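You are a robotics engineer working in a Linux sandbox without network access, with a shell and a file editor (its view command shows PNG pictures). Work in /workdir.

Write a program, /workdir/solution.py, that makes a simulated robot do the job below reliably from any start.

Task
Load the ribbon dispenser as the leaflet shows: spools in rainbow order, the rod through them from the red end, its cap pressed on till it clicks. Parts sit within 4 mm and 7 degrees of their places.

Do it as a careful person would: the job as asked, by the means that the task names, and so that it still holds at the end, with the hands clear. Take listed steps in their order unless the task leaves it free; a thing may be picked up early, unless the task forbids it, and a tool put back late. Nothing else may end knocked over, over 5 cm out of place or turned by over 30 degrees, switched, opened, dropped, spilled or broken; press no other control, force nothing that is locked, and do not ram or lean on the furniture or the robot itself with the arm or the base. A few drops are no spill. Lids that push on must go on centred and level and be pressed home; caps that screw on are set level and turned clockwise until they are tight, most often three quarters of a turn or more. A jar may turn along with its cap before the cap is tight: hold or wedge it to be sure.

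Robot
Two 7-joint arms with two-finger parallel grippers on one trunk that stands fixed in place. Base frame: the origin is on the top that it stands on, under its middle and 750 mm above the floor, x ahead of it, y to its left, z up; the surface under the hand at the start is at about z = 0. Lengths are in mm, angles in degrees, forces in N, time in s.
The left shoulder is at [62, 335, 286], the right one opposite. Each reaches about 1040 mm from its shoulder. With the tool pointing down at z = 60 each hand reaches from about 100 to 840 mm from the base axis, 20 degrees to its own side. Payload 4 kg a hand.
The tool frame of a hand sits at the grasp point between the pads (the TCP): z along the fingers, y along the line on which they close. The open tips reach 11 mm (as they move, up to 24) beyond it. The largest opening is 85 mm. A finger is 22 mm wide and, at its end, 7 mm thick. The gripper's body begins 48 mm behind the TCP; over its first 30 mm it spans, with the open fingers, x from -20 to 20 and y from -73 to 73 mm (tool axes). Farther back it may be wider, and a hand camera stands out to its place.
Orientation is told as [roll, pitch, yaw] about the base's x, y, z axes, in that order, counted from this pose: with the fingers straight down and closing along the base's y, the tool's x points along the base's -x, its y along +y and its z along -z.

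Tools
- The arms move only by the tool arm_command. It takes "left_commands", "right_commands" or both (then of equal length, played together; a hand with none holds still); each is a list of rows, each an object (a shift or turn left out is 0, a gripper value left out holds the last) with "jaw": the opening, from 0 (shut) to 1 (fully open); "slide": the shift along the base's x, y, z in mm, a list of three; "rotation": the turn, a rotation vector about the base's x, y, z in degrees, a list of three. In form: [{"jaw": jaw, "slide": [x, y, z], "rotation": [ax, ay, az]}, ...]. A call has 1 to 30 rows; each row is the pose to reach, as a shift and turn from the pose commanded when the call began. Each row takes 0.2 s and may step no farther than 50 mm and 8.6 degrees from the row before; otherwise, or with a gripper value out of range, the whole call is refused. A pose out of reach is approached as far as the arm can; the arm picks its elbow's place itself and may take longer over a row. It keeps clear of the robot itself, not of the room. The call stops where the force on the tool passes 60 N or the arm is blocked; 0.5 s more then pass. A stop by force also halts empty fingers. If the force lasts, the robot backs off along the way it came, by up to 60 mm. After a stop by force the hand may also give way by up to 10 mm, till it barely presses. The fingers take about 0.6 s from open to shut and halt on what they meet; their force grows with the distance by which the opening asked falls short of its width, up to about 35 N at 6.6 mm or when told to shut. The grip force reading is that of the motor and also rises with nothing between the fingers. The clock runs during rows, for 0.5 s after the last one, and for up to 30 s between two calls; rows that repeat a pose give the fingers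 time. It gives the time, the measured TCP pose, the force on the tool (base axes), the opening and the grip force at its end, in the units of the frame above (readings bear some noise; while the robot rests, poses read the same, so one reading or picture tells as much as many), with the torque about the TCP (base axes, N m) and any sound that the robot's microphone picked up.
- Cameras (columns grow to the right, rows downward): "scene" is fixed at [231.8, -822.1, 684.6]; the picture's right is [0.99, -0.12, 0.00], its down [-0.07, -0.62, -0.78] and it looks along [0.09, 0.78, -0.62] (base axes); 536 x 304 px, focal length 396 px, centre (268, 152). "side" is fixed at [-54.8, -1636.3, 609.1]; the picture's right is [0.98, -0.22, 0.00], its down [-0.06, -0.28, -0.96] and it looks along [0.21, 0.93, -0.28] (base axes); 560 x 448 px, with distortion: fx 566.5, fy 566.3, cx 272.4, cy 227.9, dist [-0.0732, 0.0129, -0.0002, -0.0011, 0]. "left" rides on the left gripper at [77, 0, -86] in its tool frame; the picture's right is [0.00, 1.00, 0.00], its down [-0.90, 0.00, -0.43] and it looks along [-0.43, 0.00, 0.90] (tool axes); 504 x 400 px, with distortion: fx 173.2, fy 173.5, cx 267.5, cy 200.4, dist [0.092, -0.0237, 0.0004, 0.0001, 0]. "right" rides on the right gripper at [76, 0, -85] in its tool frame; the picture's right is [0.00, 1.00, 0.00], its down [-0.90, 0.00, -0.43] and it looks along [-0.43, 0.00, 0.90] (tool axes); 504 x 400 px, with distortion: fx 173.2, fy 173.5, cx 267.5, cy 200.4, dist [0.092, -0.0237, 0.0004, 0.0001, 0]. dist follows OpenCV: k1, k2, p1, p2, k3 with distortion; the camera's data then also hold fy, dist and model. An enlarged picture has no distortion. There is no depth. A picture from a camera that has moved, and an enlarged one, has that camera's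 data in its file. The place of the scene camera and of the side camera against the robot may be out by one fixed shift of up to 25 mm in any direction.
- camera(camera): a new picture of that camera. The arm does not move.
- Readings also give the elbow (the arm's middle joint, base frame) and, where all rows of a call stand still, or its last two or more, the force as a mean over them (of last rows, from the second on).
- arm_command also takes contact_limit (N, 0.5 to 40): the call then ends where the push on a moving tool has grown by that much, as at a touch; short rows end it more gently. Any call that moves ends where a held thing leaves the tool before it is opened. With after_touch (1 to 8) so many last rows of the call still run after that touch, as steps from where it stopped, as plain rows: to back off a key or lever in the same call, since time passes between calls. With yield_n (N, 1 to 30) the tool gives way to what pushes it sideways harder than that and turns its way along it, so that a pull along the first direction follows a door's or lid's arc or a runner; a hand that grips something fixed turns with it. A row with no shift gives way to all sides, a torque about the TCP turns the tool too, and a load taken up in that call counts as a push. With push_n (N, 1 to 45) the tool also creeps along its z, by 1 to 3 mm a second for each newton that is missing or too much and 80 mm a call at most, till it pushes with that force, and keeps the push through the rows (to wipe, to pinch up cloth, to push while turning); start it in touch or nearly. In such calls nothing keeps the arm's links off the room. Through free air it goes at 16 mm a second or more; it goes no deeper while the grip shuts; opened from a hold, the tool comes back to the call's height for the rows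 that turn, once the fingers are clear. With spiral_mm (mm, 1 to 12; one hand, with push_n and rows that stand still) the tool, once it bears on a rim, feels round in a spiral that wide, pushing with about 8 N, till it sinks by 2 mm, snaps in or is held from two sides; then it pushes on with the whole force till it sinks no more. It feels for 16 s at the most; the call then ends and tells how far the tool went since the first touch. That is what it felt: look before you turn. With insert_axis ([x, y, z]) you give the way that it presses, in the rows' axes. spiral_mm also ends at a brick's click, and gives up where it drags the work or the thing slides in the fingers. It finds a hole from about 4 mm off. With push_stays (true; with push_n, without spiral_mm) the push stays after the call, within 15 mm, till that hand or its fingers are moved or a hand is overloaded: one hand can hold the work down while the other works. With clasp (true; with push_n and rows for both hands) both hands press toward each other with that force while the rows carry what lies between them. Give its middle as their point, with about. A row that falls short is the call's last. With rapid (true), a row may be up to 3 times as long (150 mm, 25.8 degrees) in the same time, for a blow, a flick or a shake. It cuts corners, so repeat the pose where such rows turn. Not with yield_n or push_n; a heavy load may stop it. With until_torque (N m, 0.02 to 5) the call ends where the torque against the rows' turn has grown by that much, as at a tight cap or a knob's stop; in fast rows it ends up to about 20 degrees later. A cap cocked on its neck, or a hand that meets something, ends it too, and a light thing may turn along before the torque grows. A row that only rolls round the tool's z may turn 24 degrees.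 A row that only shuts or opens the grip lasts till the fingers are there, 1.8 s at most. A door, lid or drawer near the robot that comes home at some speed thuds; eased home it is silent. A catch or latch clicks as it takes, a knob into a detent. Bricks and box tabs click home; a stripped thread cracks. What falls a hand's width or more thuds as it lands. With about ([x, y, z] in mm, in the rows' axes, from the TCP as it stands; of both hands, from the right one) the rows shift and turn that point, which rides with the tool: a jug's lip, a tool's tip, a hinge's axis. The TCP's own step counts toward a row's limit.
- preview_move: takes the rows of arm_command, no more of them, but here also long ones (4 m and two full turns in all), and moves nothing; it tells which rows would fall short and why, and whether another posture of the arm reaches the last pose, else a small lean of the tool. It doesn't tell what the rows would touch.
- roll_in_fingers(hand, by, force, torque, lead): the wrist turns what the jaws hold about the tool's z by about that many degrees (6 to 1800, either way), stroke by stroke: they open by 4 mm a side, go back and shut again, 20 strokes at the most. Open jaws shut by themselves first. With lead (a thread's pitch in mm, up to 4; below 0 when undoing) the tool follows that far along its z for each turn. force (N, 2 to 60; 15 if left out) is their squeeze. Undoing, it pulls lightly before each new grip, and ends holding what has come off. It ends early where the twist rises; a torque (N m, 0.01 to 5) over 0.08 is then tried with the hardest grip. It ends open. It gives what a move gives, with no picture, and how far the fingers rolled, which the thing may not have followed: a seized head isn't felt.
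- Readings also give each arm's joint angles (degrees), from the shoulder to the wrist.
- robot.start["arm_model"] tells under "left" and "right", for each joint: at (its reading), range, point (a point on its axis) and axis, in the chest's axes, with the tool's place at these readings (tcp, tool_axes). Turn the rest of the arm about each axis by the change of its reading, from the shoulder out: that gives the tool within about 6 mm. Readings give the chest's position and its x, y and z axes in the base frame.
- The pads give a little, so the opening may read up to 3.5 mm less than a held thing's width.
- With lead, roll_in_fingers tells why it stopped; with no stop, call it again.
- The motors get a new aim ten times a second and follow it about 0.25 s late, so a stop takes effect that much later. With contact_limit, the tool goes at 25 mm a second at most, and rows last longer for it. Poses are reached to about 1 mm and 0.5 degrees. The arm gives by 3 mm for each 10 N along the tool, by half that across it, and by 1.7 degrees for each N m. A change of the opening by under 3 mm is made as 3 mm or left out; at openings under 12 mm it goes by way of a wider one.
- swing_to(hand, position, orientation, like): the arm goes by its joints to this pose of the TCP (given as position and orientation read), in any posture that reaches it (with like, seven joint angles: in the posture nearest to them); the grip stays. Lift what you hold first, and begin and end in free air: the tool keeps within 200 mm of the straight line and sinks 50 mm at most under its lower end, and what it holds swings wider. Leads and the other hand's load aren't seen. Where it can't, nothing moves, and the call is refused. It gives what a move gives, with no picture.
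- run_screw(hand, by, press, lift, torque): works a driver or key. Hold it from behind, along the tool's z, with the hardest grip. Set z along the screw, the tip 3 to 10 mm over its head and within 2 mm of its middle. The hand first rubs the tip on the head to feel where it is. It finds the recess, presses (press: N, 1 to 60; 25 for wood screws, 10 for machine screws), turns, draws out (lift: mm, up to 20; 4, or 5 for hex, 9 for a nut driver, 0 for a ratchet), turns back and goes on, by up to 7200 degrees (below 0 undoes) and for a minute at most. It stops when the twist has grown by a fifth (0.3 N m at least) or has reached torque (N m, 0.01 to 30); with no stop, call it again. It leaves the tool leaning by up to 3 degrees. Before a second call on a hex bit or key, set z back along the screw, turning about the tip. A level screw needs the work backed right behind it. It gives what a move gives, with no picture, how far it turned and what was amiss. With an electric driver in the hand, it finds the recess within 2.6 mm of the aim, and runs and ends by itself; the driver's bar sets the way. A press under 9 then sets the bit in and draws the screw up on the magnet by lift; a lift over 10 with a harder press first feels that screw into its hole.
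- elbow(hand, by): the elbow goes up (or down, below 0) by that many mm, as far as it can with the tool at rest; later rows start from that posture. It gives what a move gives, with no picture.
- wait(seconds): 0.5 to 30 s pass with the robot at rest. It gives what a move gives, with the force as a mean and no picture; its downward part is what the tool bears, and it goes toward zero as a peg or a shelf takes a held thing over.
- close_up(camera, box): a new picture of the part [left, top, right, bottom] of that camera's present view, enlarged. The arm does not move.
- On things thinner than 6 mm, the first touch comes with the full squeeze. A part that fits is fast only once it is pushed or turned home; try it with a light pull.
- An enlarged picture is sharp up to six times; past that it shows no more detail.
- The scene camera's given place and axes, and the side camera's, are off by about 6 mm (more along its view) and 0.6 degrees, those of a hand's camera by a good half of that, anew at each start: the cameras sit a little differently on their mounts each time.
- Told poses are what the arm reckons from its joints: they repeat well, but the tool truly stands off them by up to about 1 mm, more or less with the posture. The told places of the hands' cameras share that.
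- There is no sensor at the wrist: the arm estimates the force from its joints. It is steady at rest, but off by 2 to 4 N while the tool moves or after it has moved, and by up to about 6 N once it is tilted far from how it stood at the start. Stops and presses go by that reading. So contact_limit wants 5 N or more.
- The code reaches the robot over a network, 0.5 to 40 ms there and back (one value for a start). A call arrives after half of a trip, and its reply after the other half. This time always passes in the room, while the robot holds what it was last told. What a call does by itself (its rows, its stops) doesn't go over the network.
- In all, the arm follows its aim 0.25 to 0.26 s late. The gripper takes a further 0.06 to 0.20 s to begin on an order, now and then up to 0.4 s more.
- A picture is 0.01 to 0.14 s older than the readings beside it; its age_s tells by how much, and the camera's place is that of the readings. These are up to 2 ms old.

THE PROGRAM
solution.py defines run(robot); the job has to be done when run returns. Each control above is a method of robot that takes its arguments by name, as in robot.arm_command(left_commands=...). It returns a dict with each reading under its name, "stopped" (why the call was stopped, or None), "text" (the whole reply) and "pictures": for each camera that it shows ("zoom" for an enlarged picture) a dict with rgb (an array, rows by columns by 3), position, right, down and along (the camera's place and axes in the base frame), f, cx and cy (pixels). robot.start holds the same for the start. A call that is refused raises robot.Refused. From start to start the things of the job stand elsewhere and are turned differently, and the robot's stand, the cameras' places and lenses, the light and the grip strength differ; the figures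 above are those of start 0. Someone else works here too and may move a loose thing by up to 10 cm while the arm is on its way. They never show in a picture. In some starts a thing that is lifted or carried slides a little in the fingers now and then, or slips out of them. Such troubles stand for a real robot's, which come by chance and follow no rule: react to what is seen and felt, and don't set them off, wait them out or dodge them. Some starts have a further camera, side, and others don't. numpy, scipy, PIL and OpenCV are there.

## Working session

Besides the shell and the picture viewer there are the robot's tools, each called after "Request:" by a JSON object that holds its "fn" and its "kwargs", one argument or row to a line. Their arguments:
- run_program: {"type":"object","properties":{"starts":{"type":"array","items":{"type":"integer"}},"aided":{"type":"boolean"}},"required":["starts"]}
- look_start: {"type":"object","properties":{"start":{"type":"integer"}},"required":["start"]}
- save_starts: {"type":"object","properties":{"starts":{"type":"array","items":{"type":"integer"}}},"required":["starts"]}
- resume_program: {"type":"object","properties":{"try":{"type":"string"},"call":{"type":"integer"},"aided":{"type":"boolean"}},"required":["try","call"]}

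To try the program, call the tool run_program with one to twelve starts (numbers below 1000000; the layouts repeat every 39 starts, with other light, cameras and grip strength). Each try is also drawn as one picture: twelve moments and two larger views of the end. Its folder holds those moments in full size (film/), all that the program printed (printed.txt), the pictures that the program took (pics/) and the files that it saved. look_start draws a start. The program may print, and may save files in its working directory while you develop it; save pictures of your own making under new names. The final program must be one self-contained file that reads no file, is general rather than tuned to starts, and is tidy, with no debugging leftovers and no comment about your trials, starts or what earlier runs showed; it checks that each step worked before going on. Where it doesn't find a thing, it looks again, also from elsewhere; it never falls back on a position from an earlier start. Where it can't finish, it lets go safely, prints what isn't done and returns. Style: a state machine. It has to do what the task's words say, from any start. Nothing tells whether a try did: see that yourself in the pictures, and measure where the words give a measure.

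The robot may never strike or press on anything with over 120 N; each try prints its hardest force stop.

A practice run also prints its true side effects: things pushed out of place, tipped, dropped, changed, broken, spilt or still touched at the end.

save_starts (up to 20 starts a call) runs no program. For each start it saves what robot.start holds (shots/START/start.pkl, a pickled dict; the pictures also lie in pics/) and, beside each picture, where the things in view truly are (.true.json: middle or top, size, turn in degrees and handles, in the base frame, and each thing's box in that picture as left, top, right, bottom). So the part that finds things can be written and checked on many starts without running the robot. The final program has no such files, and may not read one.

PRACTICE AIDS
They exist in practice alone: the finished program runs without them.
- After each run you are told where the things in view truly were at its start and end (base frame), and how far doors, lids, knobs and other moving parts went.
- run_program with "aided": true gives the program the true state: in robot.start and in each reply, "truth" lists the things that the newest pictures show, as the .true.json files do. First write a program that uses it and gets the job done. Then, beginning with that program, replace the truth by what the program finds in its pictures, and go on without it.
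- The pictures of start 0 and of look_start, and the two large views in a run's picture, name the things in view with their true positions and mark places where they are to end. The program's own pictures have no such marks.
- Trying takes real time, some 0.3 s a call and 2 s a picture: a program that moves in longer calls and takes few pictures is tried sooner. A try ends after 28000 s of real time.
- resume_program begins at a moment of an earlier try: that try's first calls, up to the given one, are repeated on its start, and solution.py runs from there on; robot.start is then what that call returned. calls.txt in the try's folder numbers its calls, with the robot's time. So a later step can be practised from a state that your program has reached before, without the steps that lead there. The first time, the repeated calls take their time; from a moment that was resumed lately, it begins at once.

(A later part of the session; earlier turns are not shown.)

```bash
cd /workdir && cat src/d_arms.py src/e_planner.py
```

```text
# ---------------------------------------------------------------------- arms

TOOL_DOWN = np.diag([-1.0, 1.0, -1.0])
FULL_GAP, FINGER_HALF = 85.0, 11.0
MAST = np.vstack([balls(lattice((0,), (0,), (20, 60, 100)), 48),
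                  balls(lattice((-90, -45, 0, 15), (0,), (130,)), 42),
                  balls(135 * Z + np.outer(range(40, 760, 40), (-0.255, 0, 0.967)), 28),
                  balls((-190, 0, 880), 130)])


def finger_reach(gap):
    """How far the fingertips stand beyond the TCP at an opening."""
    return np.sqrt(57.5 ** 2 - (gap / 2 - 5.5) ** 2) - 33


@lru_cache(maxsize=None)
def hand_balls(gap):
    """Balls that fill the fingers, the gripper, its camera and the wrist, in the tool frame."""
    half, tip = gap / 2, finger_reach(gap)
    knuckle = np.array([0, half + 8, tip - 43])
    finger = np.vstack([
        balls(lattice((-8, 0, 8), (half + 3.3,), tip - np.array([3, 10, 18, 27])), 3.6),
        balls(lattice((-2, 2), (half + 7,), tip - np.array([12, 21, 30])), 6.5),
        balls(np.linspace((0, half + 22, tip - 48), (0, 45 + half / 3, -78), 3), 15),
        balls(lattice((-9, 9), (0,), (0,)) + knuckle, 10), balls((0, 30, -75), 21)])
    body = np.vstack([balls(lattice((0,), (-10, 10), (-70,)), 23), balls((0, 0, -105), 39),
                      balls(lattice((0,), (0,), range(-135, -320, -35)), 46),
                      balls(lattice((83,), (-8, 8), (-99,)), 23), balls((55, 0, -115), 18),
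                      balls(lattice((58,), (-25, 0, 25), (-154,)), 29),
                      balls(lattice((-38,), (0,), (-92, -112)), 20)])
    return np.vstack([finger, finger * (1, -1, 1, 1), body])


def placed_balls(pose, filling):
    centres = placed(pose, filling[:, :3])
    return np.concatenate([centres, np.broadcast_to(filling[:, 3:], (*centres.shape[:-1], 1))], -1)


def ball_gaps(sets, others):
    """For each set of balls, the gap to the nearest of the other balls."""
    flat = sets.reshape(-1, 4)
    gaps = (cdist(flat[:, :3], others[:, :3]) - others[:, 3]).min(axis=1) - flat[:, 3]
    return gaps.reshape(len(sets), -1).min(axis=1)


class Chain:
    """The kinematics of one arm, for stacks of postures."""

    def __init__(self, model, chest):
        self.told, self.limits = np.array(model["at"]), np.array(model["range"]).T
        self.points = placed(chest, [*model["point"], model["tcp"]])
        self.axes = unit(np.array(model["axis"]) @ chest[:3, :3].T)
        self.tool = Rotation.from_matrix(chest[:3, :3] @ np.array(model["tool_axes"]).T).as_matrix()
        (pose,), (joints,), (axes,) = self.forward(np.zeros((1, 7)))
        self.signs, self.upright = np.sign(axes[:, 1] + axes[:, 2]), pose[:3, :3]
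        self.shoulder = np.array([*joints[0, :2], joints[1, 2]])
        self.lengths = np.diff([*joints[1::2, 2], pose[2, 3]])
        self.column = balls(np.linspace(self.shoulder * (1, 1, 0.05), self.shoulder, 8), 50)

    def forward(self, postures):
        """The tool's poses, and the joints' places and axes."""
        change = np.radians(postures - self.told)[..., None, None]
        rotation = np.tile(np.eye(3), (len(postures), 1, 1))
        point, joints, axes = np.tile(self.points[0], (len(postures), 1)), [], []
        for j, axis in enumerate(self.axes):
            joints.append(point)
            axes.append(rotation @ axis)
            cross = np.cross(np.eye(3), axis)
            rotation = rotation @ (np.eye(3) + np.sin(change[:, j]) * cross
                                   + (1 - np.cos(change[:, j])) * (cross @ cross))
            point = point + rotation @ (self.points[j + 1] - self.points[j])
        return make_pose(point, rotation @ self.tool), np.stack(joints, 1), np.stack(axes, 1)

    def follow(self, postures, poses, steps=4):
        """The nearest postures that give the poses, and which of them get there."""
        for _ in range(steps):
            now, joints, axes = self.forward(postures)
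            twist = np.cross(now[:, :3, :3], poses[:, :3, :3], axis=1).sum(axis=2) / 2
            miss = np.hstack([(poses - now)[:, :3, 3] / 300, twist])
            effect = np.concatenate([np.cross(axes, now[:, None, :3, 3] - joints) / 300, axes], 2)
            square = effect.transpose(0, 2, 1) @ effect + 1e-3 * np.eye(6)
            postures = postures + np.degrees(effect @ np.linalg.solve(square, miss[..., None]))[..., 0]
        return postures, np.linalg.norm(miss, axis=1) < 0.01

    def solve(self, poses):
        """Postures for the poses: their pose's index, their elbow's swivel, their angles."""
        upper, fore, hand = self.lengths
        swivels = np.arange(-80, 81, 20)
        index, swivel = np.repeat(np.arange(len(poses)), len(swivels)), np.tile(swivels, len(poses))
        reach = poses[index, :3, 3] - hand * poses[index, :3, 2] - self.shoulder
        span = np.linalg.norm(reach, axis=1, keepdims=True).clip(upper - fore + 1, upper + fore - 1)
        along = (upper ** 2 - fore ** 2 + span ** 2) / (2 * span)
        side = unit(np.cross(Z, reach))
        lean = np.radians(swivel)[:, None]
        out = np.cos(lean) * np.cross(unit(reach), side) + np.sin(lean) * side
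        first = unit(along * unit(reach) + np.sqrt(upper ** 2 - along ** 2) * out)
        second = unit(reach - upper * first)
        hinge = unit(np.cross(first, second))
        frames = [np.stack([np.cross(hinge, z), hinge, z], axis=2) for z in (first, second)]
        wrist = frames[1].transpose(0, 2, 1) @ poses[index, :3, :3] @ self.upright.T
        bend = np.degrees(np.arccos((first * second).sum(axis=1, keepdims=True).clip(-1, 1)))
        postures = np.vstack([np.hstack([a, bend, b]) for a, b in
                              product(self.ball_joint(frames[0]), self.ball_joint(wrist))])
        postures = (postures * self.signs + 180) % 360 - 180
        fit = self.leeway(postures).min(axis=1) > 3
        return np.tile(index, 4)[fit], np.tile(swivel, 4)[fit], postures[fit]

    @staticmethod
    def ball_joint(r):
        """Both sets of turns about z, y and z that make each rotation."""
        turns = np.degrees(np.column_stack([np.arctan2(r[:, 1, 2], r[:, 0, 2]),
                                            np.arccos(r[:, 2, 2].clip(-1, 1)),
                                            np.arctan2(r[:, 2, 1], -r[:, 2, 0])]))
        return turns, turns * (1, -1, 1) + (180, 0, 180)

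    def leeway(self, postures):
        return np.minimum(postures - self.limits[0], self.limits[1] - postures)

    def link_balls(self, joints):
        """Balls along the upper arm and the forearm."""
        share = np.linspace(0, 1, 8)[1:, None]
        centres = np.concatenate([joints[:, a, None] * (1 - share) + joints[:, b, None] * share
                                  for a, b in ((1, 3), (3, 5))], axis=1)
        return np.concatenate([centres, np.full((*centres.shape[:2], 1), 52.0)], axis=2)


class Arm:
    """One arm: its readings, what it holds, and its plain moves."""

    def __init__(self, robot, name):
        self.robot, self.name, self.other, self.lens = robot, name, None, Lens()
        start = robot.start
        chest = make_pose(start["chest position"], np.array(start["chest axes"]).T)
        self.chain = Chain(start["arm_model"][name], chest)
        self.read(start)
        self.mount = np.linalg.inv(self.pose) @ camera_pose(start["pictures"][name])
        self.load = None     # the held thing, with its pose in the tool frame
        self.pinned = False  # whether the arm has to stay where it is

    def read(self, reply):
        tilt = Rotation.from_euler("xyz", reply[f"{self.name}_orientation"], degrees=True)
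        self.pose = make_pose(reply[f"{self.name}_position"], tilt.as_matrix() @ TOOL_DOWN)
        self.posture = np.array(reply[f"{self.name}_joint angles"], float)
        self.force = np.array(reply[f"{self.name}_force"], float)
        self.gap = float(np.clip(reply[f"{self.name}_finger_gap"], 0, FULL_GAP))

    def take_in(self, reply):
        self.read(reply)
        self.other.read(reply)
        return reply

    @property
    def carried(self):
        return Thing(self.load.name, self.pose @ self.load.pose)

    def filling(self):
        """The balls of the hand and of its load, in the tool frame."""
        return hand_filling(self.gap, self.load)

    def body(self, postures=None, filling=None):
        """The balls of the links and the hand, for each posture."""
        poses, joints, _ = self.chain.forward(self.posture[None] if postures is None else postures)
        hands = placed_balls(poses, self.filling() if filling is None else filling)
        return np.concatenate([self.chain.link_balls(joints), hands], axis=1)

    def command(self, rows, **limits):
        return self.take_in(self.robot.arm_command(**{f"{self.name}_commands": rows}, **limits))

    def glide(self, pose, step=30.0, **limits):
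        """Moves the tool straight to a pose and returns the reply."""
        shift, twist = difference(self.pose, pose)
        count = int(min(max(np.linalg.norm(shift) / step, np.linalg.norm(twist) / 6), 28)) + 1
        shares = [*(np.arange(count) + 1) / count, 1.0]
        return self.command([{"slide": (shift * share).tolist(), "rotation": (twist * share).tolist()}
                             for share in shares], **limits)

    def set_gap(self, gap):
        self.command([{"jaw": float(np.clip(gap / FULL_GAP, 0, 1))}] * 2)

    def swing(self, posture):
        pose = self.chain.forward(posture[None])[0][0]
        tilt = Rotation.from_matrix(pose[:3, :3] @ TOOL_DOWN).as_euler("xyz", degrees=True)
        return self.take_in(self.robot.swing_to(hand=self.name, position=pose[:3, 3].tolist(),
                                                orientation=tilt.tolist(), like=posture.tolist()))


def hand_filling(gap, load=None):
    hand = hand_balls(round(gap))
    return hand if load is None else np.vstack([hand, placed_balls(load.pose, load.shape.filling)])


# ------------------------------------------------------------------ the room

class Room:
    """The things found so far, and the ground that was seen to be bare table.

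    Where no bare table was seen, something unknown stands: a low thing if the patch
    is small, else one of any height.
    """
    CELL, CORNER, CELLS, LOW = 10.0, np.array([-400.0, -1000.0]), (170, 190), 170.0

    def __init__(self):
        self.things = {}
        self.lost = set()  # things that are no longer where they were last seen
        self.fitted = {}   # the poses, in the dispenser's frame, of the parts that sit in it
        self.spots = grid(self.CORNER, self.CELLS, self.CELL)
        self.bare = np.zeros(self.CELLS, bool)
        self.margins = np.zeros((*self.CELLS, 2), np.float32)

    def others(self, *names):
        return [thing for name, thing in self.things.items()
                if name not in names and name not in self.lost]

    def knows(self, name):
        return name in self.things and name not in self.lost

    def put(self, name, pose):
        """Notes where a thing is; what sits in the dispenser moves along with it."""
        self.things[name] = Thing(name, pose)
        self.lost.discard(name)
        self.fitted.pop(name, None)
        if name == "dispenser":
            self.things.update({part: Thing(part, pose @ seat) for part, seat in self.fitted.items()})

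    def fit(self, name, seat):
        self.put(name, self.things["dispenser"].pose @ seat)
        self.fitted[name] = seat

    def lose(self, name):
        self.lost.add(name)
        self.fitted.pop(name, None)

    def remove(self, name):
        self.things.pop(name, None)
        self.fitted.pop(name, None)

    def clear(self, cells):
        """Notes cells as free of anything unknown."""
        self.bare |= cells
        free = ndimage.binary_opening(self.bare, np.ones((3, 3)))
        for thing in self.things.values():
            free |= thing.distances(self.spots + 8 * Z) < (10 if thing.name == "leaflet" else 25)
        patches = ndimage.label(~ndimage.binary_closing(free, np.ones((3, 3))))[0]
        areas = np.bincount(patches.ravel())[patches]
        for level, largest in enumerate((12, 250)):
            free = (patches == 0) | (areas <= largest)
            self.margins[..., level] = self.CELL * (ndimage.distance_transform_edt(free)
                                                    - ndimage.distance_transform_edt(~free))

    def margin(self, points):
        """How far points lie from low unknown things, and from tall ones."""
        cells = (points[..., :2] - self.CORNER) / self.CELL
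        return np.moveaxis(lookup(self.margins, cells[..., ::-1]), -1, 0)

    def unknown_gaps(self, centres, radii):
        low, tall = self.margin(centres)
        return np.minimum(np.maximum(low, centres[..., 2] - self.LOW), tall) - radii - 5

    def gaps(self, sets, things, robot_balls):
        """For each set of balls, its gaps to the table, the unknown, the robot and each thing."""
        centres, radii = sets[..., :3], sets[..., 3]
        gaps = [(centres[..., 2] - radii).min(axis=1), self.unknown_gaps(centres, radii).min(axis=1),
                ball_gaps(sets, robot_balls) - 12]
        for thing in things:
            corners = placed(thing.pose, thing.shape.corners)
            near = centres[..., 2] - radii < corners[:, 2].max() + 50
            spread = radii[near][:, None] + 50
            near[near] = np.all((centres[near] > corners.min(axis=0) - spread)
                                & (centres[near] < corners.max(axis=0) + spread), axis=1)
            each = np.full(radii.shape, 50.0)
            each[near] = thing.distances(centres[near]) - radii[near]
            gaps.append(each.min(axis=1))
        return np.column_stack(gaps)


# ------------------------------------------------------------------ planning

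# A route is a few tool poses that are joined by straight moves. An option holds
# an arm's postures for the first and the last of them.
Route = namedtuple("Route", "poses cost")
Option = namedtuple("Option", "cost arm route posture last")


def route_by(pose, *shifts, cost=0.0):
    """The route through a pose shifted in each of these ways, or to the pose alone."""
    return Route([shifted(pose, shift) for shift in shifts or (0,)], cost)


def stops_along(routes, spacing):
    """The same number of poses along each route, about that far apart."""
    keys = np.array([route.poses for route in routes]).swapaxes(0, 1)
    stops = [keys[0]]
    for a, b in zip(keys, keys[1:]):
        shift = b[:, :3, 3] - a[:, :3, 3]
        twist = Rotation.from_matrix(b[:, :3, :3] @ a[:, :3, :3].swapaxes(1, 2)).as_rotvec(degrees=True)
        count = int(np.linalg.norm(np.hstack([shift, 3 * twist]), axis=1).max() / spacing) + 1
        stops += [make_pose(a[:, :3, 3] + shift * share, turn(twist * share) @ a[:, :3, :3])
                  for share in (np.arange(count) + 1) / count]
    return np.stack(stops, axis=1)


class Planner:
    """Chooses postures for routes, and leads the arms there without touching anything."""
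    BERTH = 22.0

    def __init__(self, room, arms):
        self.room, self.arms, self.rng = room, arms, np.random.default_rng(0)

    @staticmethod
    def robot_around(arm, other_balls=None):
        """The balls of the robot that an arm has to keep clear of."""
        parts = [MAST, arm.other.chain.column]
        if other_balls is None and arm.other.pinned:
            other_balls = arm.other.body()[0]
        return np.vstack(parts if other_balls is None else [*parts, other_balls])

    def options(self, arm, routes, filling, things, other_balls=None):
        """The routes that a hand of this filling can go, each in its best postures, best first."""
        if not routes:
            return []
        around = self.robot_around(arm, other_balls)
        hands = placed_balls(stops_along(routes, 14), filling)
        gaps = self.room.gaps(hands.reshape(len(routes), -1, 4), things,
                              np.vstack([around, arm.chain.column]))
        costs = ([route.cost for route in routes] + 3 * np.exp(-gaps[:, 1:3] / 30).sum(axis=1)
                 + 4 * np.exp(-gaps[:, 3:].clip(-9) / 6).sum(axis=1))
        free = np.flatnonzero(gaps.min(axis=1) > 0.3)
        if not len(free):
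            return []
        stops = stops_along([routes[i] for i in free], 60)
        index, swivel, postures = arm.chain.solve(stops[:, 0])
        strain, first = np.zeros(len(index)), None
        for k in range(stops.shape[1]):
            if not len(index):
                return []
            postures, fine = arm.chain.follow(postures, stops[index, k])
            first = postures if first is None else first
            leeway = arm.chain.leeway(postures)
            links = arm.chain.link_balls(arm.chain.forward(postures)[1])
            gaps = self.room.gaps(links, things, around).clip(-9)
            straight = np.abs(postures[:, 1::2])
            strain = np.maximum(strain, 4 * np.exp(-leeway.clip(0) / 10).sum(axis=1)
                                + 3 * np.exp(-straight / 12).sum(axis=1)
                                + 3 * np.exp(-gaps[:, :3] / 30).sum(axis=1))
            fine &= (leeway.min(axis=1) > 7) & (gaps.min(axis=1) > 5) & (straight[:, 1] > 15)
            index, swivel, postures, first, strain = (
                part[fine] for part in (index, swivel, postures, first, strain))
        total = (costs[free[index]] + strain + (swivel / 55) ** 2
                 + np.abs(first - arm.posture).max(axis=1, initial=0) / 150)
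        return [Option(total[i], arm, routes[free[index[i]]], first[i], postures[i])
                for i in np.argsort(total)[:40]]

    def gaps(self, arm, postures, around):
        """The gaps of a whole arm in each posture, the last one to the arm itself."""
        body = arm.body(postures)
        upper, hand = body[:, :5], body[:, 14:]
        own = np.linalg.norm(upper[:, :, None, :3] - hand[:, None, :, :3], axis=3) - hand[:, None, :, 3]
        own = np.minimum(own.min(axis=(1, 2)) - 52, ball_gaps(body[:, 7:], arm.chain.column))
        return np.column_stack([self.room.gaps(body, self.room.others(), around), own])

    @staticmethod
    def between(start, end):
        return np.linspace(start, end, int(np.abs(end - start).max() / 2.5) + 3)

    def waypoints(self, arm, ends):
        """Postures that a path may lead through: above either end, and strewn about between."""
        poses = arm.chain.forward(ends)[0]
        points, raised = [], ends
        for rise in range(50, 251, 50):
            raised, fine = arm.chain.follow(raised, shifted(poses, rise * Z))
            points.append(raised[fine])
        anchors = np.vstack([ends, *points])
        picks = anchors[self.rng.integers(len(anchors), size=(2, 240))]
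        share = self.rng.uniform(size=(240, 7))
        noise = self.rng.normal(size=(240, 7)) * self.rng.uniform(3, 40, (240, 1))
        points = np.vstack([*points, picks[0] * share + picks[1] * (1 - share) + noise])
        return points[(arm.chain.leeway(points).min(axis=1) > 9) & (points[:, 3] > 20)]

    def path(self, arm, goal, around):
        """Postures that lead to the goal by straight lines of the joints, or None."""
        ends = np.array([arm.posture, goal])
        end_gaps, end_places = self.gaps(arm, ends, around), arm.chain.forward(ends)[0][:, :3, 3]

        def passable(postures):
            """Near either end the arm may be as close to things as it is there."""
            away = cdist(arm.chain.forward(postures)[0][:, :3, 3], end_places)
            needed = (end_gaps - 4 + 0.12 * away[..., None]).min(axis=1).clip(None, self.BERTH)
            return np.all(self.gaps(arm, postures, around) >= needed, axis=1)

        if passable(self.between(*ends)).all():
            return ends
        points = self.waypoints(arm, ends)
        points = np.vstack([ends, points[passable(points)]])
        heights = arm.chain.forward(points)[0][:, 2, 3].clip(250) - 250
        lengths = (cdist(points, points, "chebyshev") + 0.3 * cdist(points, points) + 25
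                   + 0.1 * (heights + heights[:, None]))
        checked = set()
        for _ in range(250):
            before = dijkstra(lengths, indices=1, return_predecessors=True)[1]
            if before[0] < 0:
                break
            chain = [0]
            while chain[-1] != 1:
                chain.append(before[chain[-1]])
            for a, b in zip(chain, chain[1:]):
                if (a, b) not in checked and not passable(self.between(points[a], points[b])).all():
                    lengths[a, b] = lengths[b, a] = np.inf
                    break
                checked.add((a, b))
            else:
                return points[chain]
        return None

    def swing(self, arm, start, end):
        """Swings along one line of a path, in parts where the tool would stray or the arm refuses."""
        places = arm.chain.forward(self.between(start, end))[0][:, :3, 3]
        stray = np.linalg.norm(places - np.linspace(places[0], places[-1], len(places)), axis=1)
        short = np.abs(end - start).max() < 20
        if short or (stray.max() < 130 and places[:, 2].min() > places[[0, -1], 2].min() - 25):
            try:
                reply = arm.swing(end)
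            except arm.robot.Refused:
                reply = arm.glide(arm.chain.forward(end[None])[0][0]) if short else None
            if reply:
                if reply["stopped"]:
                    raise Setback(f"the {arm.name} arm was stopped: {reply['stopped']}")
                return
        self.swing(arm, start, (start + end) / 2)
        self.swing(arm, (start + end) / 2, end)

    def lead(self, arm, goal):
        """Leads an arm to a posture around the other arm; tells whether there was a way."""
        path = self.path(arm, goal, self.robot_around(arm, arm.other.body()[0]))
        for start, end in zip(path, path[1:]) if path is not None else ():
            if np.abs(end - start).max() > 0.5:
                self.swing(arm, start, end)
        return path is not None

    def make_way(self, arm, swept):
        """Takes an arm out of the space that the other one is about to sweep."""
        if arm.pinned or ball_gaps(arm.body(), swept)[0] > 50:
            return
        routes = [route_by(aimed(arm.chain.shoulder * (1, 1, 0) + out * reach + height * Z,
                                 out * lean - Z, -out))
                  for out in circle(1, 0, 18) for reach, height, lean in
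                  ((300, 200, 0), (300, 330, 0), (220, 280, -0.4), (420, 330, 0))]
        rests = self.options(arm, routes, arm.filling(), self.room.others(), swept)
        for rest in rests[::4]:
            if self.lead(arm, rest.posture):
                return

    def reach(self, options):
        """Leads an arm to the start of the best option that it can get to, and returns that."""
        for option in options[:8]:
            arm = option.arm
            path = self.path(arm, option.posture, self.robot_around(arm))
            if path is None:
                continue
            path = [*path, option.last]
            postures = np.vstack([self.between(a, b)[::-3] for a, b in zip(path, path[1:])])
            swept = arm.body(postures).reshape(-1, 4)
            self.make_way(arm.other, swept[swept[:, 3] > 14])
            if self.lead(arm, option.posture):
                return option
        raise Setback("no arm has a free way there")
```

```bash
cd /workdir && cat src/f_eyes.py; cat dev.py devtools.py build.sh x_collect.py t5.py ts.py tg.py
```

```text
# ------------------------------------------------------------------- looking

# A spool's top seen along a ray of a hand camera; a mark names one spool at one place.
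Sighting = namedtuple("Sighting", "camera told ray mark error")


def sight_lines(tilts, count=8):
    """Lines of sight from all round, tilted so far from straight down."""
    return [np.sin(tilt) * out - np.cos(tilt) * Z for tilt in np.radians(tilts)
            for out in circle(1, 0, count if tilt else 1)]


def on_table(thing):
    """Whether a spool or the cap stands on the table on one of its faces."""
    return abs(thing.axis[2]) > 0.99 and thing.position[2] < 16


class Eyes:
    """Takes pictures with the hand cameras and keeps the room up to date from them."""

    def __init__(self, robot, room, arms, planner):
        self.robot, self.room, self.arms, self.planner = robot, room, arms, planner
        self.first, self.album, self.sightings, self.moves = {}, [], [], Counter()
        self.searched = np.zeros(room.CELLS, bool)
        self.label_votes = 0.0
        feet = np.vstack([MAST[:7], *(arm.chain.column for arm in arms),
                          *(arm.body()[0, :10] for arm in arms)])
        room.clear(inside_hull(feet, room.spots, 50))
        for name in ("scene", "left", "right"):
            lens = next((arm.lens for arm in arms if arm.name == name), Lens())
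            self.first[name] = Picture(robot.start["pictures"][name], lens, self.robot_balls())
            self.first[name].balance()
            self.map_ground(self.first[name])

    def robot_balls(self):
        parts = [np.vstack([arm.chain.column, arm.body(filling=hand_filling(arm.gap))[0]])
                 for arm in self.arms]
        return np.vstack([MAST, *parts])

    def covers(self, *names):
        """The things that may hide the named ones, held things included."""
        held = [arm.carried for arm in self.arms if arm.load and arm.load.name not in names]
        return self.room.others("rod rest", *names) + held

    def close_up(self, arm, points, border=15.0):
        """An enlarged picture of the points, with a border of so many mm round them."""
        view = copy(self.first[arm.name])
        view.told = arm.pose @ arm.mount
        pixels = view.project(points)
        ahead = pixels[:, 0] > -1e4
        if not ahead.any():
            raise Setback(f"the {arm.name} camera looks the wrong way")
        pixels = pixels[ahead].clip(0, view.size)
        middle = (pixels.min(axis=0) + pixels.max(axis=0)) / 2
        half = np.ptp(pixels, axis=0) / 2 + border * view.scale(points[ahead].mean(axis=0))
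        half = np.maximum(half, max(36, 0.6 * half.max()))
        box = np.concatenate([(middle - half).clip(0), np.minimum(middle + half, view.size)])
        data = self.robot.close_up(camera=arm.name, box=box.round().tolist())["pictures"]["zoom"]
        return Picture(data, arm.lens, self.robot_balls())

    def views(self, arms, points, lines, distances, covers=()):
        """Options from which a camera has the points in clear view along one of the lines."""
        options = []
        for arm in arms:
            sight = np.linalg.inv(make_pose(arm.mount[:3, 3], turn(-12 * Y)))
            robot = np.vstack([arm.chain.column, self.planner.robot_around(arm)])
            routes = []
            for line, (rank, away) in product(lines, enumerate(distances)):
                eye = points.mean(axis=0) - away * line
                rays = balls(np.linspace(points, eye, 30)[2:].reshape(-1, 3), 0)
                if ball_gaps(rays[None], robot) > 0 and not any(
                        cover.hides(eye, points).any() for cover in covers):
                    routes += [route_by(aimed(eye, line, Z) @ make_pose(rotation=turn(roll * Z)) @ sight,
                                        cost=0.5 * rank) for roll in range(0, 360, 45)]
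            options += self.planner.options(arm, routes, arm.filling(), self.room.others())
        return sorted(options, key=lambda option: option.cost)

    def look_from(self, options):
        """Goes to the best of the views and looks; returns the arm and its picture."""
        arm = self.planner.reach(options).arm
        return arm, self.look(arm)

    def look(self, arm):
        data = self.robot.camera(camera=arm.name)["pictures"][arm.name]
        picture = Picture(data, arm.lens, self.robot_balls())
        self.notice(picture)
        return picture

    def notice(self, picture):
        """Checks the known things against a picture and seeks the others in it."""
        self.album = [*self.album[-5:], picture]
        held = [arm.load.name for arm in self.arms if arm.load]
        for name, follow, seek in (("dispenser", self.follow_dispenser, self.seek_dispenser),
                                   ("rod", self.follow_rod, self.seek_rod),
                                   *((name, self.follow_part, self.seek_part)
                                     for name in (*RAINBOW, "cap"))):
            if self.room.knows(name):
                follow(name, picture)
            if not self.room.knows(name) and name not in held:
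                seek(name, picture)
        if "rod rest" in self.room.things and "leaflet" not in self.room.things:
            self.seek_leaflet()
        self.map_ground(picture)
        self.calibrate()

    def lose(self, name):
        """Starts a new search; the earlier pictures are out of date."""
        self.room.lose(name)
        self.searched[:] = False
        self.album = self.album[-1:]

    def map_ground(self, picture):
        spots = self.room.spots
        seen = picture.shows(spots.reshape(-1, 3), self.covers()).reshape(self.room.CELLS)
        self.room.clear(seen & is_wood(picture.sample(picture.tones, spots)))
        if any(picture.lens is arm.lens for arm in self.arms):
            offset = picture.eye - spots
            self.searched |= seen & (offset[..., 2] / (offset ** 2).sum(axis=2) > 1 / 650)

    def on_free_ground(self, point):
        return self.room.margin(point)[1] > -15 and not any(
            thing.distances(point[None])[0] < 0 for thing in self.room.others()
            if thing.name == "leaflet")

    @staticmethod
    def in_good_view(picture, thing, covers):
        outline = traced(picture, thing, freedoms([X]), covers)[0]
        return (len(outline) > 0.3 * len(thing.shape.outline(local(thing.pose, picture.eye)))
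                and np.linalg.norm(picture.eye - thing.position) < 480)

    # The spools and the cap

    def follow_part(self, name, picture):
        thing, covers = self.room.things[name], self.covers(name)
        share = colour_share(picture, thing, covers)
        if share is None or picture.scale(thing.position) < 0.3 or name in self.room.fitted:
            return
        fit = fit_outline([picture], name, thing.pose, freedoms([8 * X, 8 * Y]), covers)
        if fit.quality > 0.45 and stands_out(picture, Thing(name, fit.pose), covers):
            if on_table(thing):
                self.room.put(name, fit.pose)
                self.note_sighting(picture, name, fit)
        elif share < 0.45 and picture.shows(placed(thing.pose, thing.shape.corners)).all():
            self.lose(name)

    def seek_part(self, name, picture):
        covers, best = self.covers(name), None
        for pixel in blobs(picture, name):
            point = picture.on_level(pixel, 20)[0]
            if self.on_free_ground(point) and picture.scale(point) > 0.25:
                fit = self.identify(name, picture, pixel, covers, thorough=name in self.room.lost)
                if fit and (best is None or fit.quality > best.quality):
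                    best = fit
        if best:
            self.moves[name] += 1
            self.room.put(name, best.pose)
            self.note_sighting(picture, name, best)

    def identify(self, name, picture, pixel, covers, thorough):
        """The best fit of a spool or the cap at a pixel, if there is a good one."""
        heights = [height for height in (42, 58, 75) if thorough and any(
            thing.distances(picture.on_level(pixel, height))[0] < 30 for thing in covers
            if thing.name in ("dispenser", "rod"))]
        fits = []
        for pose, twists in resting_poses(picture, name, pixel, heights)[:None if thorough else 1]:
            fit = fit_outline([picture], name, pose, twists, covers)
            if fit.count > 30 and stands_out(picture, Thing(name, fit.pose), covers):
                fits.append(fit._replace(quality=fit.quality - 0.01 * len(twists)))
                if fit.quality > 0.85:
                    break
        best = max(fits, key=lambda fit: fit.quality, default=None)
        return best if best and best.quality > 0.45 else None

    def note_sighting(self, picture, name, fit):
        top = fit.pose[:3, 3] + SPOOL_HALF * Z
        offset = picture.eye - top
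        away = np.linalg.norm(offset)
        if (name in RAINBOW and on_table(Thing(name, fit.pose)) and fit.quality > 0.6
                and offset[2] > 0.55 * away):
            camera = [arm.lens for arm in self.arms].index(picture.lens)
            self.sightings.append(Sighting(camera, picture.told, unit(local(picture.pose(), top)),
                                           f"{name} {self.moves[name]}",
                                           0.4 + 0.002 * away ** 2 / offset[2]))

    def calibrate(self):
        """Finds how the hand cameras sit, such that all sightings of each spool agree."""
        if len(self.sightings) < 6:
            return
        cameras, told, rays, marks, errors = map(np.array, zip(*self.sightings))
        marks = np.unique(marks, return_inverse=True)[1]
        blend = (marks == marks[:, None]) / errors ** 2
        blend /= blend.sum(axis=1, keepdims=True)

        def misses(values):
            offsets = values.reshape(2, 6)[cameras]
            poses = told @ make_pose(offsets[:, :3], turn(offsets[:, 3:]))
            eyes, lines = poses[:, :3, 3], (poses[:, :3, :3] @ rays[..., None])[..., 0]
            tops = (eyes + lines * (2 * SPOOL_HALF - eyes[:, 2:]) / lines[:, 2:])[:, :2]
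            return np.concatenate([((tops - blend @ tops) / errors[:, None]).ravel(),
                                   values / np.tile(np.repeat((2.5, 0.3), 3), 2)])

        start = np.concatenate([arm.lens.offset for arm in self.arms])
        offsets = least_squares(misses, start, loss="soft_l1", max_nfev=8).x.reshape(2, 6)
        for arm, offset in zip(self.arms, offsets):
            arm.lens.offset = offset

    # The dispenser

    def follow_dispenser(self, name, picture):
        thing, covers = self.room.things[name], self.covers(name)
        if not self.in_good_view(picture, thing, covers):
            return
        fit = fit_outline([picture], name, thing.pose, freedoms([8 * X, 8 * Y], [3 * Z]), covers)
        rivals = [fit_outline([picture], name, shifted(fit.pose, fit.pose[:3, 0] * x),
                              freedoms([X, Y], [Z]), covers, search=False).quality
                  for x in DIVIDERS if x]
        if fit.quality > max(0.3, max(rivals) - 0.03):
            self.room.put(name, fit.pose)
            self.read_label([picture])
        else:
            self.lose(name)

    def seek_dispenser(self, name, _picture):
        covers = self.covers(name, *self.room.fitted)
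        fits = [fit_outline(self.album, name, pose, freedoms([14 * X, 14 * Y], [5 * Z]), covers)
                for score, pose in best_places(name, pale_wood_view(self.album, 28, covers))
                if score > 0.1 and self.on_free_ground(pose[:3, 3])]
        best = max(fits, key=lambda fit: fit.quality, default=None)
        if best and best.quality > (0.3 if self.room.fitted else 0.42) and best.count > 150:
            before = self.room.things.get(name)
            back = before is not None and before.pose[:3, 0] @ best.pose[:3, 0] < 0
            self.room.put(name, best.pose @ make_pose(rotation=turn(180 * back * Z)))
            self.label_votes = 0.0
            self.read_label(self.album)

    def read_label(self, pictures):
        """Turns the dispenser's frame round if its label shows on the other side."""
        pose = self.room.things["dispenser"].pose
        self.label_votes += label_evidence(pictures, pose, self.covers("dispenser"))
        if self.label_votes < 0 and not self.room.fitted:
            self.room.put("dispenser", pose @ make_pose(rotation=turn(180 * Z)))
            self.label_votes *= -1

    # The rod, its rest and the leaflet

    def fit_rod(self, pictures, pose, slack=1.0):
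        """Fits the rod where it lies; its quality is the worse of the shaft's and the knob's."""
        covers, along, across = self.covers("rod"), pose[:3, 2], unit(np.cross(Z, pose[:3, 2]))
        fit = fit_outline(pictures, "rod", pose,
                          freedoms([12 * slack * along, 6 * slack * across], [2 * slack * Z]), covers)
        knob = fit_outline(pictures, "knob", fit.pose, freedoms([3 * along, 2 * across]), covers)
        return fit._replace(quality=min(fit.quality, knob.quality + 0.1))

    def follow_rod(self, name, picture):
        thing = self.room.things[name]
        if (name not in self.room.fitted and self.in_good_view(picture, thing, self.covers(name))
                and picture.shows(thing.position[None], self.covers(name))[0]):
            fit = self.fit_rod([picture], thing.pose)
            if fit.quality > 0.25:
                self.room.put(name, fit.pose)
            else:
                self.lose(name)

    def seek_rod(self, name, _picture):
        covers, fits = self.covers(name), []
        for knob, tip in ((ROD_REST_HEIGHT,) * 2, (12, 4))[:1 + (name in self.room.lost)]:
            view = pale_wood_view(self.album, (knob + tip) / 2, covers)
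            for score, pose in best_places(name, view):
                if score > 0.2 and self.on_free_ground(pose[:3, 3]):
                    axis = pose[:3, 0] * ROD_TIP + (tip - knob) * Z
                    fits.append(self.fit_rod(self.album, aimed(pose[:3, 3] + knob * Z, axis, Z), 1.8))
        best = max(fits, key=lambda fit: fit.quality, default=None)
        if best and best.quality > 0.42:
            self.room.put(name, best.pose)
            if abs(best.pose[2, 3] - ROD_REST_HEIGHT) < 1:
                middle = placed(best.pose, [REST_FROM_KNOB * Z])[0] * (1, 1, 0)
                self.room.put("rod rest", aimed(middle, Z, best.pose[:3, 2]))

    def seek_leaflet(self):
        """Looks for the leaflet on either side of the rod's rest."""
        for side in (0, 180):
            pose = self.room.things["rod rest"].pose @ make_pose(rotation=turn(side * Z))
            pose = shifted(pose, 100 * pose[:3, 1])
            fit = fit_outline(self.album, "leaflet", pose, freedoms([40 * X, 40 * Y], [4 * Z]))
            face = placed(fit.pose, lattice(range(-180, 181, 20), (0,), (0,))
                          + 0.1 * np.array([0, LEAFLET_LEAN, LEAFLET_HEIGHT]))
            tones = np.vstack([picture.sample(picture.tones, face[picture.shows(face)])
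                               for picture in self.album])
            if fit.quality > 0.55 and fit.count > 70 and is_wood(tones).mean() < 0.3:
                self.room.put("leaflet", fit.pose)


import json,pickle,glob,numpy as np,cv2
from mont import mont,save
np.set_printoptions(precision=2,suppress=True,linewidth=170)
def start(s): return pickle.load(open(f'shots/{s}/start.pkl','rb'))
def truth(s):
    th={}
    for f in glob.glob(f'shots/{s}/pics/*.true.json'):
        for t in json.load(open(f))['things']: th[t['name'].replace(' spool','')]=t
    if 'rod rest' not in th:
        r=th['wooden rod']; a=np.radians(th['leaflet']['yaw']); th['rod rest']=dict(centre=list(np.array(r['centre'])-15*np.array([np.cos(a),np.sin(a),0])),yaw=th['leaflet']['yaw'])
    return th
COL='red orange yellow green teal blue purple pink'.split()
def source(): return ''.join(open(f).read() for f in sorted(glob.glob('/workdir/src/[a-z]_*.py')))
class Fake:
    class Refused(Exception): pass
    def __init__(s,n): s.start=start(n)
# ---- dev only
import pickle as _pk, time as _time
np.set_printoptions(precision=1,suppress=True,linewidth=160)
def truth_things(tr):
    out={}
    for t in tr:
        n=t['name'].replace(' spool',''); c=np.array(t['centre'],float); R=turn([0,0,t['yaw']])
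        if n in RAINBOW: out[n]=Thing(n,make_pose(c))
        elif n=='end cap': out['cap']=Thing('cap',make_pose(c))
        elif n=='ribbon dispenser': out['dispenser']=Thing('dispenser',make_pose(c*(1,1,0),R))
        elif n=='leaflet' and t['size'][0]>400 and c[1]>-400: out[n]=Thing(n,make_pose(c*(1,1,0)-96.5*R[:,1],R))
        elif n=='wooden rod':
            R=turn([0,0,t['yaw']+90]); ax=R[:,0]; out['rod']=Thing('rod',aimed(c-127.5*ax,ax,Z)); out['rod rest']=Thing('rod rest',make_pose((c-15*ax)*(1,1,0),R))
    return out
#!/bin/bash
# build.sh [extra files]: concatenates the parts into solution.py
cd /workdir; cat src/[a-z]_*.py "$@" > solution.py; python -c "import ast;ast.parse(open('solution.py').read())"; wc -l solution.py
def run(robot):
    arms=[Arm(robot,n) for n in('left','right')]; arms[0].other,arms[1].other=arms[1],arms[0]
    room=Room(); planner=Planner(room,arms); eyes=Eyes(robot,room,arms,planner)
    room.things=truth_things(robot.start['truth']); print(list(room.things))
    feet=np.vstack([MAST[:7]]+[a.chain.column for a in arms]+[a.body()[0][:10] for a in arms])
    hull=ConvexHull(feet[:,:2]).equations
    room.clear((room.spots[...,:2]@hull[:,:2].T+hull[:,2]).max(-1)<50)
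    log=[]
    def learn(p):
        sp=room.spots.reshape(-1,3); room.clear((p.shows(sp,room.others())&is_wood(p.sample(p.tones,sp))).reshape(room.CELLS))
    for k,p in eyes.first.items():
        if k!='side': learn(p)
    for a,spots in zip(arms,([(180,130,0),(380,230,0),(600,100,0)],[(180,-150,0),(400,-300,0),(400,-50,0)])):
        used=[a.pose]
        for sp in spots:
            t=_time.time()
            o=eyes.views(a,np.array([sp],float),sight_lines((0,20,35),8),(400,330),room.others('leaflet')[:0])
            o=sorted(o,key=lambda o:o.cost+sum(2*np.exp(-np.linalg.norm(difference(u,o.route.pose)[1])/40) for u in used))
            try: c=planner.reach(o)
            except Setback as e: print(a.name,sp,len(o),e); continue
            used.append(a.pose); p=eyes.picture(a); learn(p)
            print(a.name,sp,round(c.cost,1),a.pose[:3,3],a.pose[:3,2],'q',a.posture,'dq',np.abs(a.posture-c.posture).max().round(1),round(_time.time()-t,1))
            log.append((a.name,p.rgb,p.told,p.robot_balls))
    _pk.dump((log,robot.start,room.margins),open('log.pkl','wb'))
from ts import *
import time
for s in (0,1,12,17,19,38):
    log,st,marg=pickle.load(open(f'runs/008_start{s}/log.pkl','rb')); r=Fake(s); T=truth_things(st['truth'])
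    arms=[Arm(r,n) for n in('left','right')]; arms[0].other,arms[1].other=arms[1],arms[0]
    room=Room(); planner=Planner(room,arms); t=time.time(); E=Eyes(r,room,arms,planner); print('START',s)
    pics=[E.first['left'],E.first['right']]+[Picture(dict(st['pictures'][n],rgb=rgb,position=told[:3,3],right=told[:3,0],down=told[:3,1],along=told[:3,2]),E.first[n].lens,rb) for n,rgb,told,rb in log]
    for p in pics:
        E.notice(p); print('  ',round(time.time()-t,1),' '.join(f"{n[:3] if n!='rod rest' else 'rst'}:{distance(th.pose,T[n].pose):.1f}{'L'*(n in room.lost)}" for n,th in sorted(room.things.items())))
    print('  ',[a.lens.offset for a in arms],len(E.sightings),E.label_votes,[round(angle(room.things[n].pose[:3,k],T[n].pose[:3,k]),1) for n,k in (('dispenser',0),('rod',2)) if n in room.things])
from dev import *
from tg import *
exec(open('devtools.py').read())
def load(s,run='008'):
    log,st,marg=pickle.load(open(f'runs/{run}_start{s}/log.pkl','rb')); r,A,P=setup(s); pics=[P['left'],P['right']]
    for n,rgb,told,rb in log:
        d=dict(st['pictures'][n],rgb=rgb,position=told[:3,3],right=told[:3,0],down=told[:3,1],along=told[:3,2]); pics.append(Picture(d,P[n].lens,rb))
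    return pics,P,truth_things(st['truth']),marg
if __name__=='__main__':
    ims=[]
    for s in map(int,sys.argv[1:]):
        pics,P,T,m=load(s); ims+=[p.rgb for p in pics[2:]]
    save('tmp/m.png',mont(ims,3))
from dev import *
exec(source())
import sys
def setup(s):
    r=Fake(s); A=[Arm(r,n) for n in('left','right')]; A[0].other,A[1].other=A[1],A[0]
    B=np.vstack([MAST]+[a.chain.column for a in A]+[a.body()[0] for a in A])
    P={}
    for k,d in r.start['pictures'].items():
        P[k]=Picture(d,{'left':A[0].lens,'right':A[1].lens}.get(k) or Lens(),B); P[k].balance()
    return r,A,P
if __name__=='__main__':
    ims=[]
    for s in map(int,sys.argv[1:]):
        r,A,P=setup(s); room=Room(); sp=room.spots.reshape(-1,3); U=np.zeros((len(sp),3),np.uint8)
        for k,(n,p) in enumerate(P.items()):
            v=p.shows(sp); w=is_wood(p.sample(p.tones,sp))&v
            im=p.sample(p.rgb,sp).copy(); im[~v]=(0,0,80); im[w]=im[w]//2+np.array([0,100,0],np.uint8)
            if n!='side': U[w,k%3]=255; ims.append(im.reshape(*room.CELLS,3)[::-1,::-1])
        ims.append(U.reshape(*room.CELLS,3)[::-1,::-1])
    save('tmp/m.png',mont([cv2.resize(np.ascontiguousarray(i),None,fx=2,fy=2,interpolation=0) for i in ims],4))
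```

```bash
cd /workdir; ls runs; ls shots/0 shots/0/pics; cat shots/0/pics/*scene*.true.json | head -c 3500
```

```text
002_start1
004_start0
005_start23
006_start0
007_start23
008_start0
008_start1
008_start12
008_start17
008_start19
008_start38
shots/0:
pics
start.pkl

shots/0/pics:
000_left.json
000_left.png
000_left.true.json
000_right.json
000_right.png
000_right.true.json
000_scene.json
000_scene.png
000_scene.true.json
000_side.json
000_side.png
000_side.true.json
{"time_s": 0.0, "things": [{"name": "ribbon dispenser", "centre": [332.0, -74.0, 29.0], "size": [241.0, 80.0, 57.0], "yaw": -78.0, "tilt": 0, "foot_top_z": [0.0, 57.0], "box": [241, 126, 304, 208]}, {"name": "red spool", "centre": [180.0, -294.0, 11.0], "size": [50.0, 50.0, 22.0], "yaw": 172.0, "tilt": 0, "foot_top_z": [0.0, 22.0], "box": [197, 232, 223, 258]}, {"name": "orange spool", "centre": [266.0, 184.0, 11.0], "size": [50.0, 50.0, 22.0], "yaw": -171.0, "tilt": 0, "foot_top_z": [0.0, 22.0], "box": [229, 107, 246, 122]}, {"name": "yellow spool", "centre": [156.0, -207.0, 11.0], "size": [50.0, 50.0, 22.0], "yaw": 126.0, "tilt": 0, "foot_top_z": [0.0, 22.0], "box": [186, 203, 210, 227]}, {"name": "green spool", "centre": [128.0, 25.0, 11.0], "size": [50.0, 50.0, 22.0], "yaw": 19.0, "tilt": 0, "foot_top_z": [0.0, 22.0], "box": [179, 142, 199, 160]}, {"name": "teal spool", "centre": [414.0, 193.0, 11.0], "size": [50.0, 50.0, 22.0], "yaw": 48.0, "tilt": 0, "foot_top_z": [0.0, 22.0], "box": [277, 102, 294, 117]}, {"name": "blue spool", "centre": [358.0, -367.0, 11.0], "size": [50.0, 50.0, 22.0], "yaw": 161.0, "tilt": 0, "foot_top_z": [0.0, 22.0], "box": [290, 251, 317, 280]}, {"name": "purple spool", "centre": [287.0, 341.0, 11.0], "size": [50.0, 50.0, 22.0], "yaw": -46.0, "tilt": 0, "foot_top_z": [0.0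, 22.0], "box": [233, 82, 248, 95]}, {"name": "pink spool", "centre": [439.0, -328.0, 11.0], "size": [50.0, 50.0, 22.0], "yaw": 64.0, "tilt": 0, "foot_top_z": [0.0, 22.0], "box": [326, 232, 352, 259]}, {"name": "wooden rod", "centre": [445.0, -50.0, 28.0], "size": [24.0, 24.0, 282.0], "yaw": -168.0, "tilt": 90, "foot_top_z": [14.0, 42.0], "box": [289, 121, 339, 191]}, {"name": "end cap", "centre": [446.0, -232.0, 13.0], "size": [24.0, 24.0, 25.0], "yaw": 15.0, "tilt": 0, "foot_top_z": [0.0, 25.0], "box": [324, 203, 336, 218]}, {"name": "leaflet", "centre": [639.0, -9.0, 133.0], "size": [420.0, 193.0, 265.0], "yaw": -78.0, "tilt": 0, "foot_top_z": [0.0, 265.0], "box": [315, 60, 485, 208]}, {"name": "rod rest", "centre": [442.0, -35.0, 15.0], "size": [170.0, 40.0, 30.0], "yaw": -78.0, "tilt": 0, "foot_top_z": [0.0, 30.0], "box": [291, 132, 331, 181]}, {"name": "flameless candle", "centre": [501.0, -709.0, 32.0], "size": [38.0, 38.0, 64.0], "yaw": -79.0, "tilt": 0, "foot_top_z": [0.0, 64.0]}]}
```

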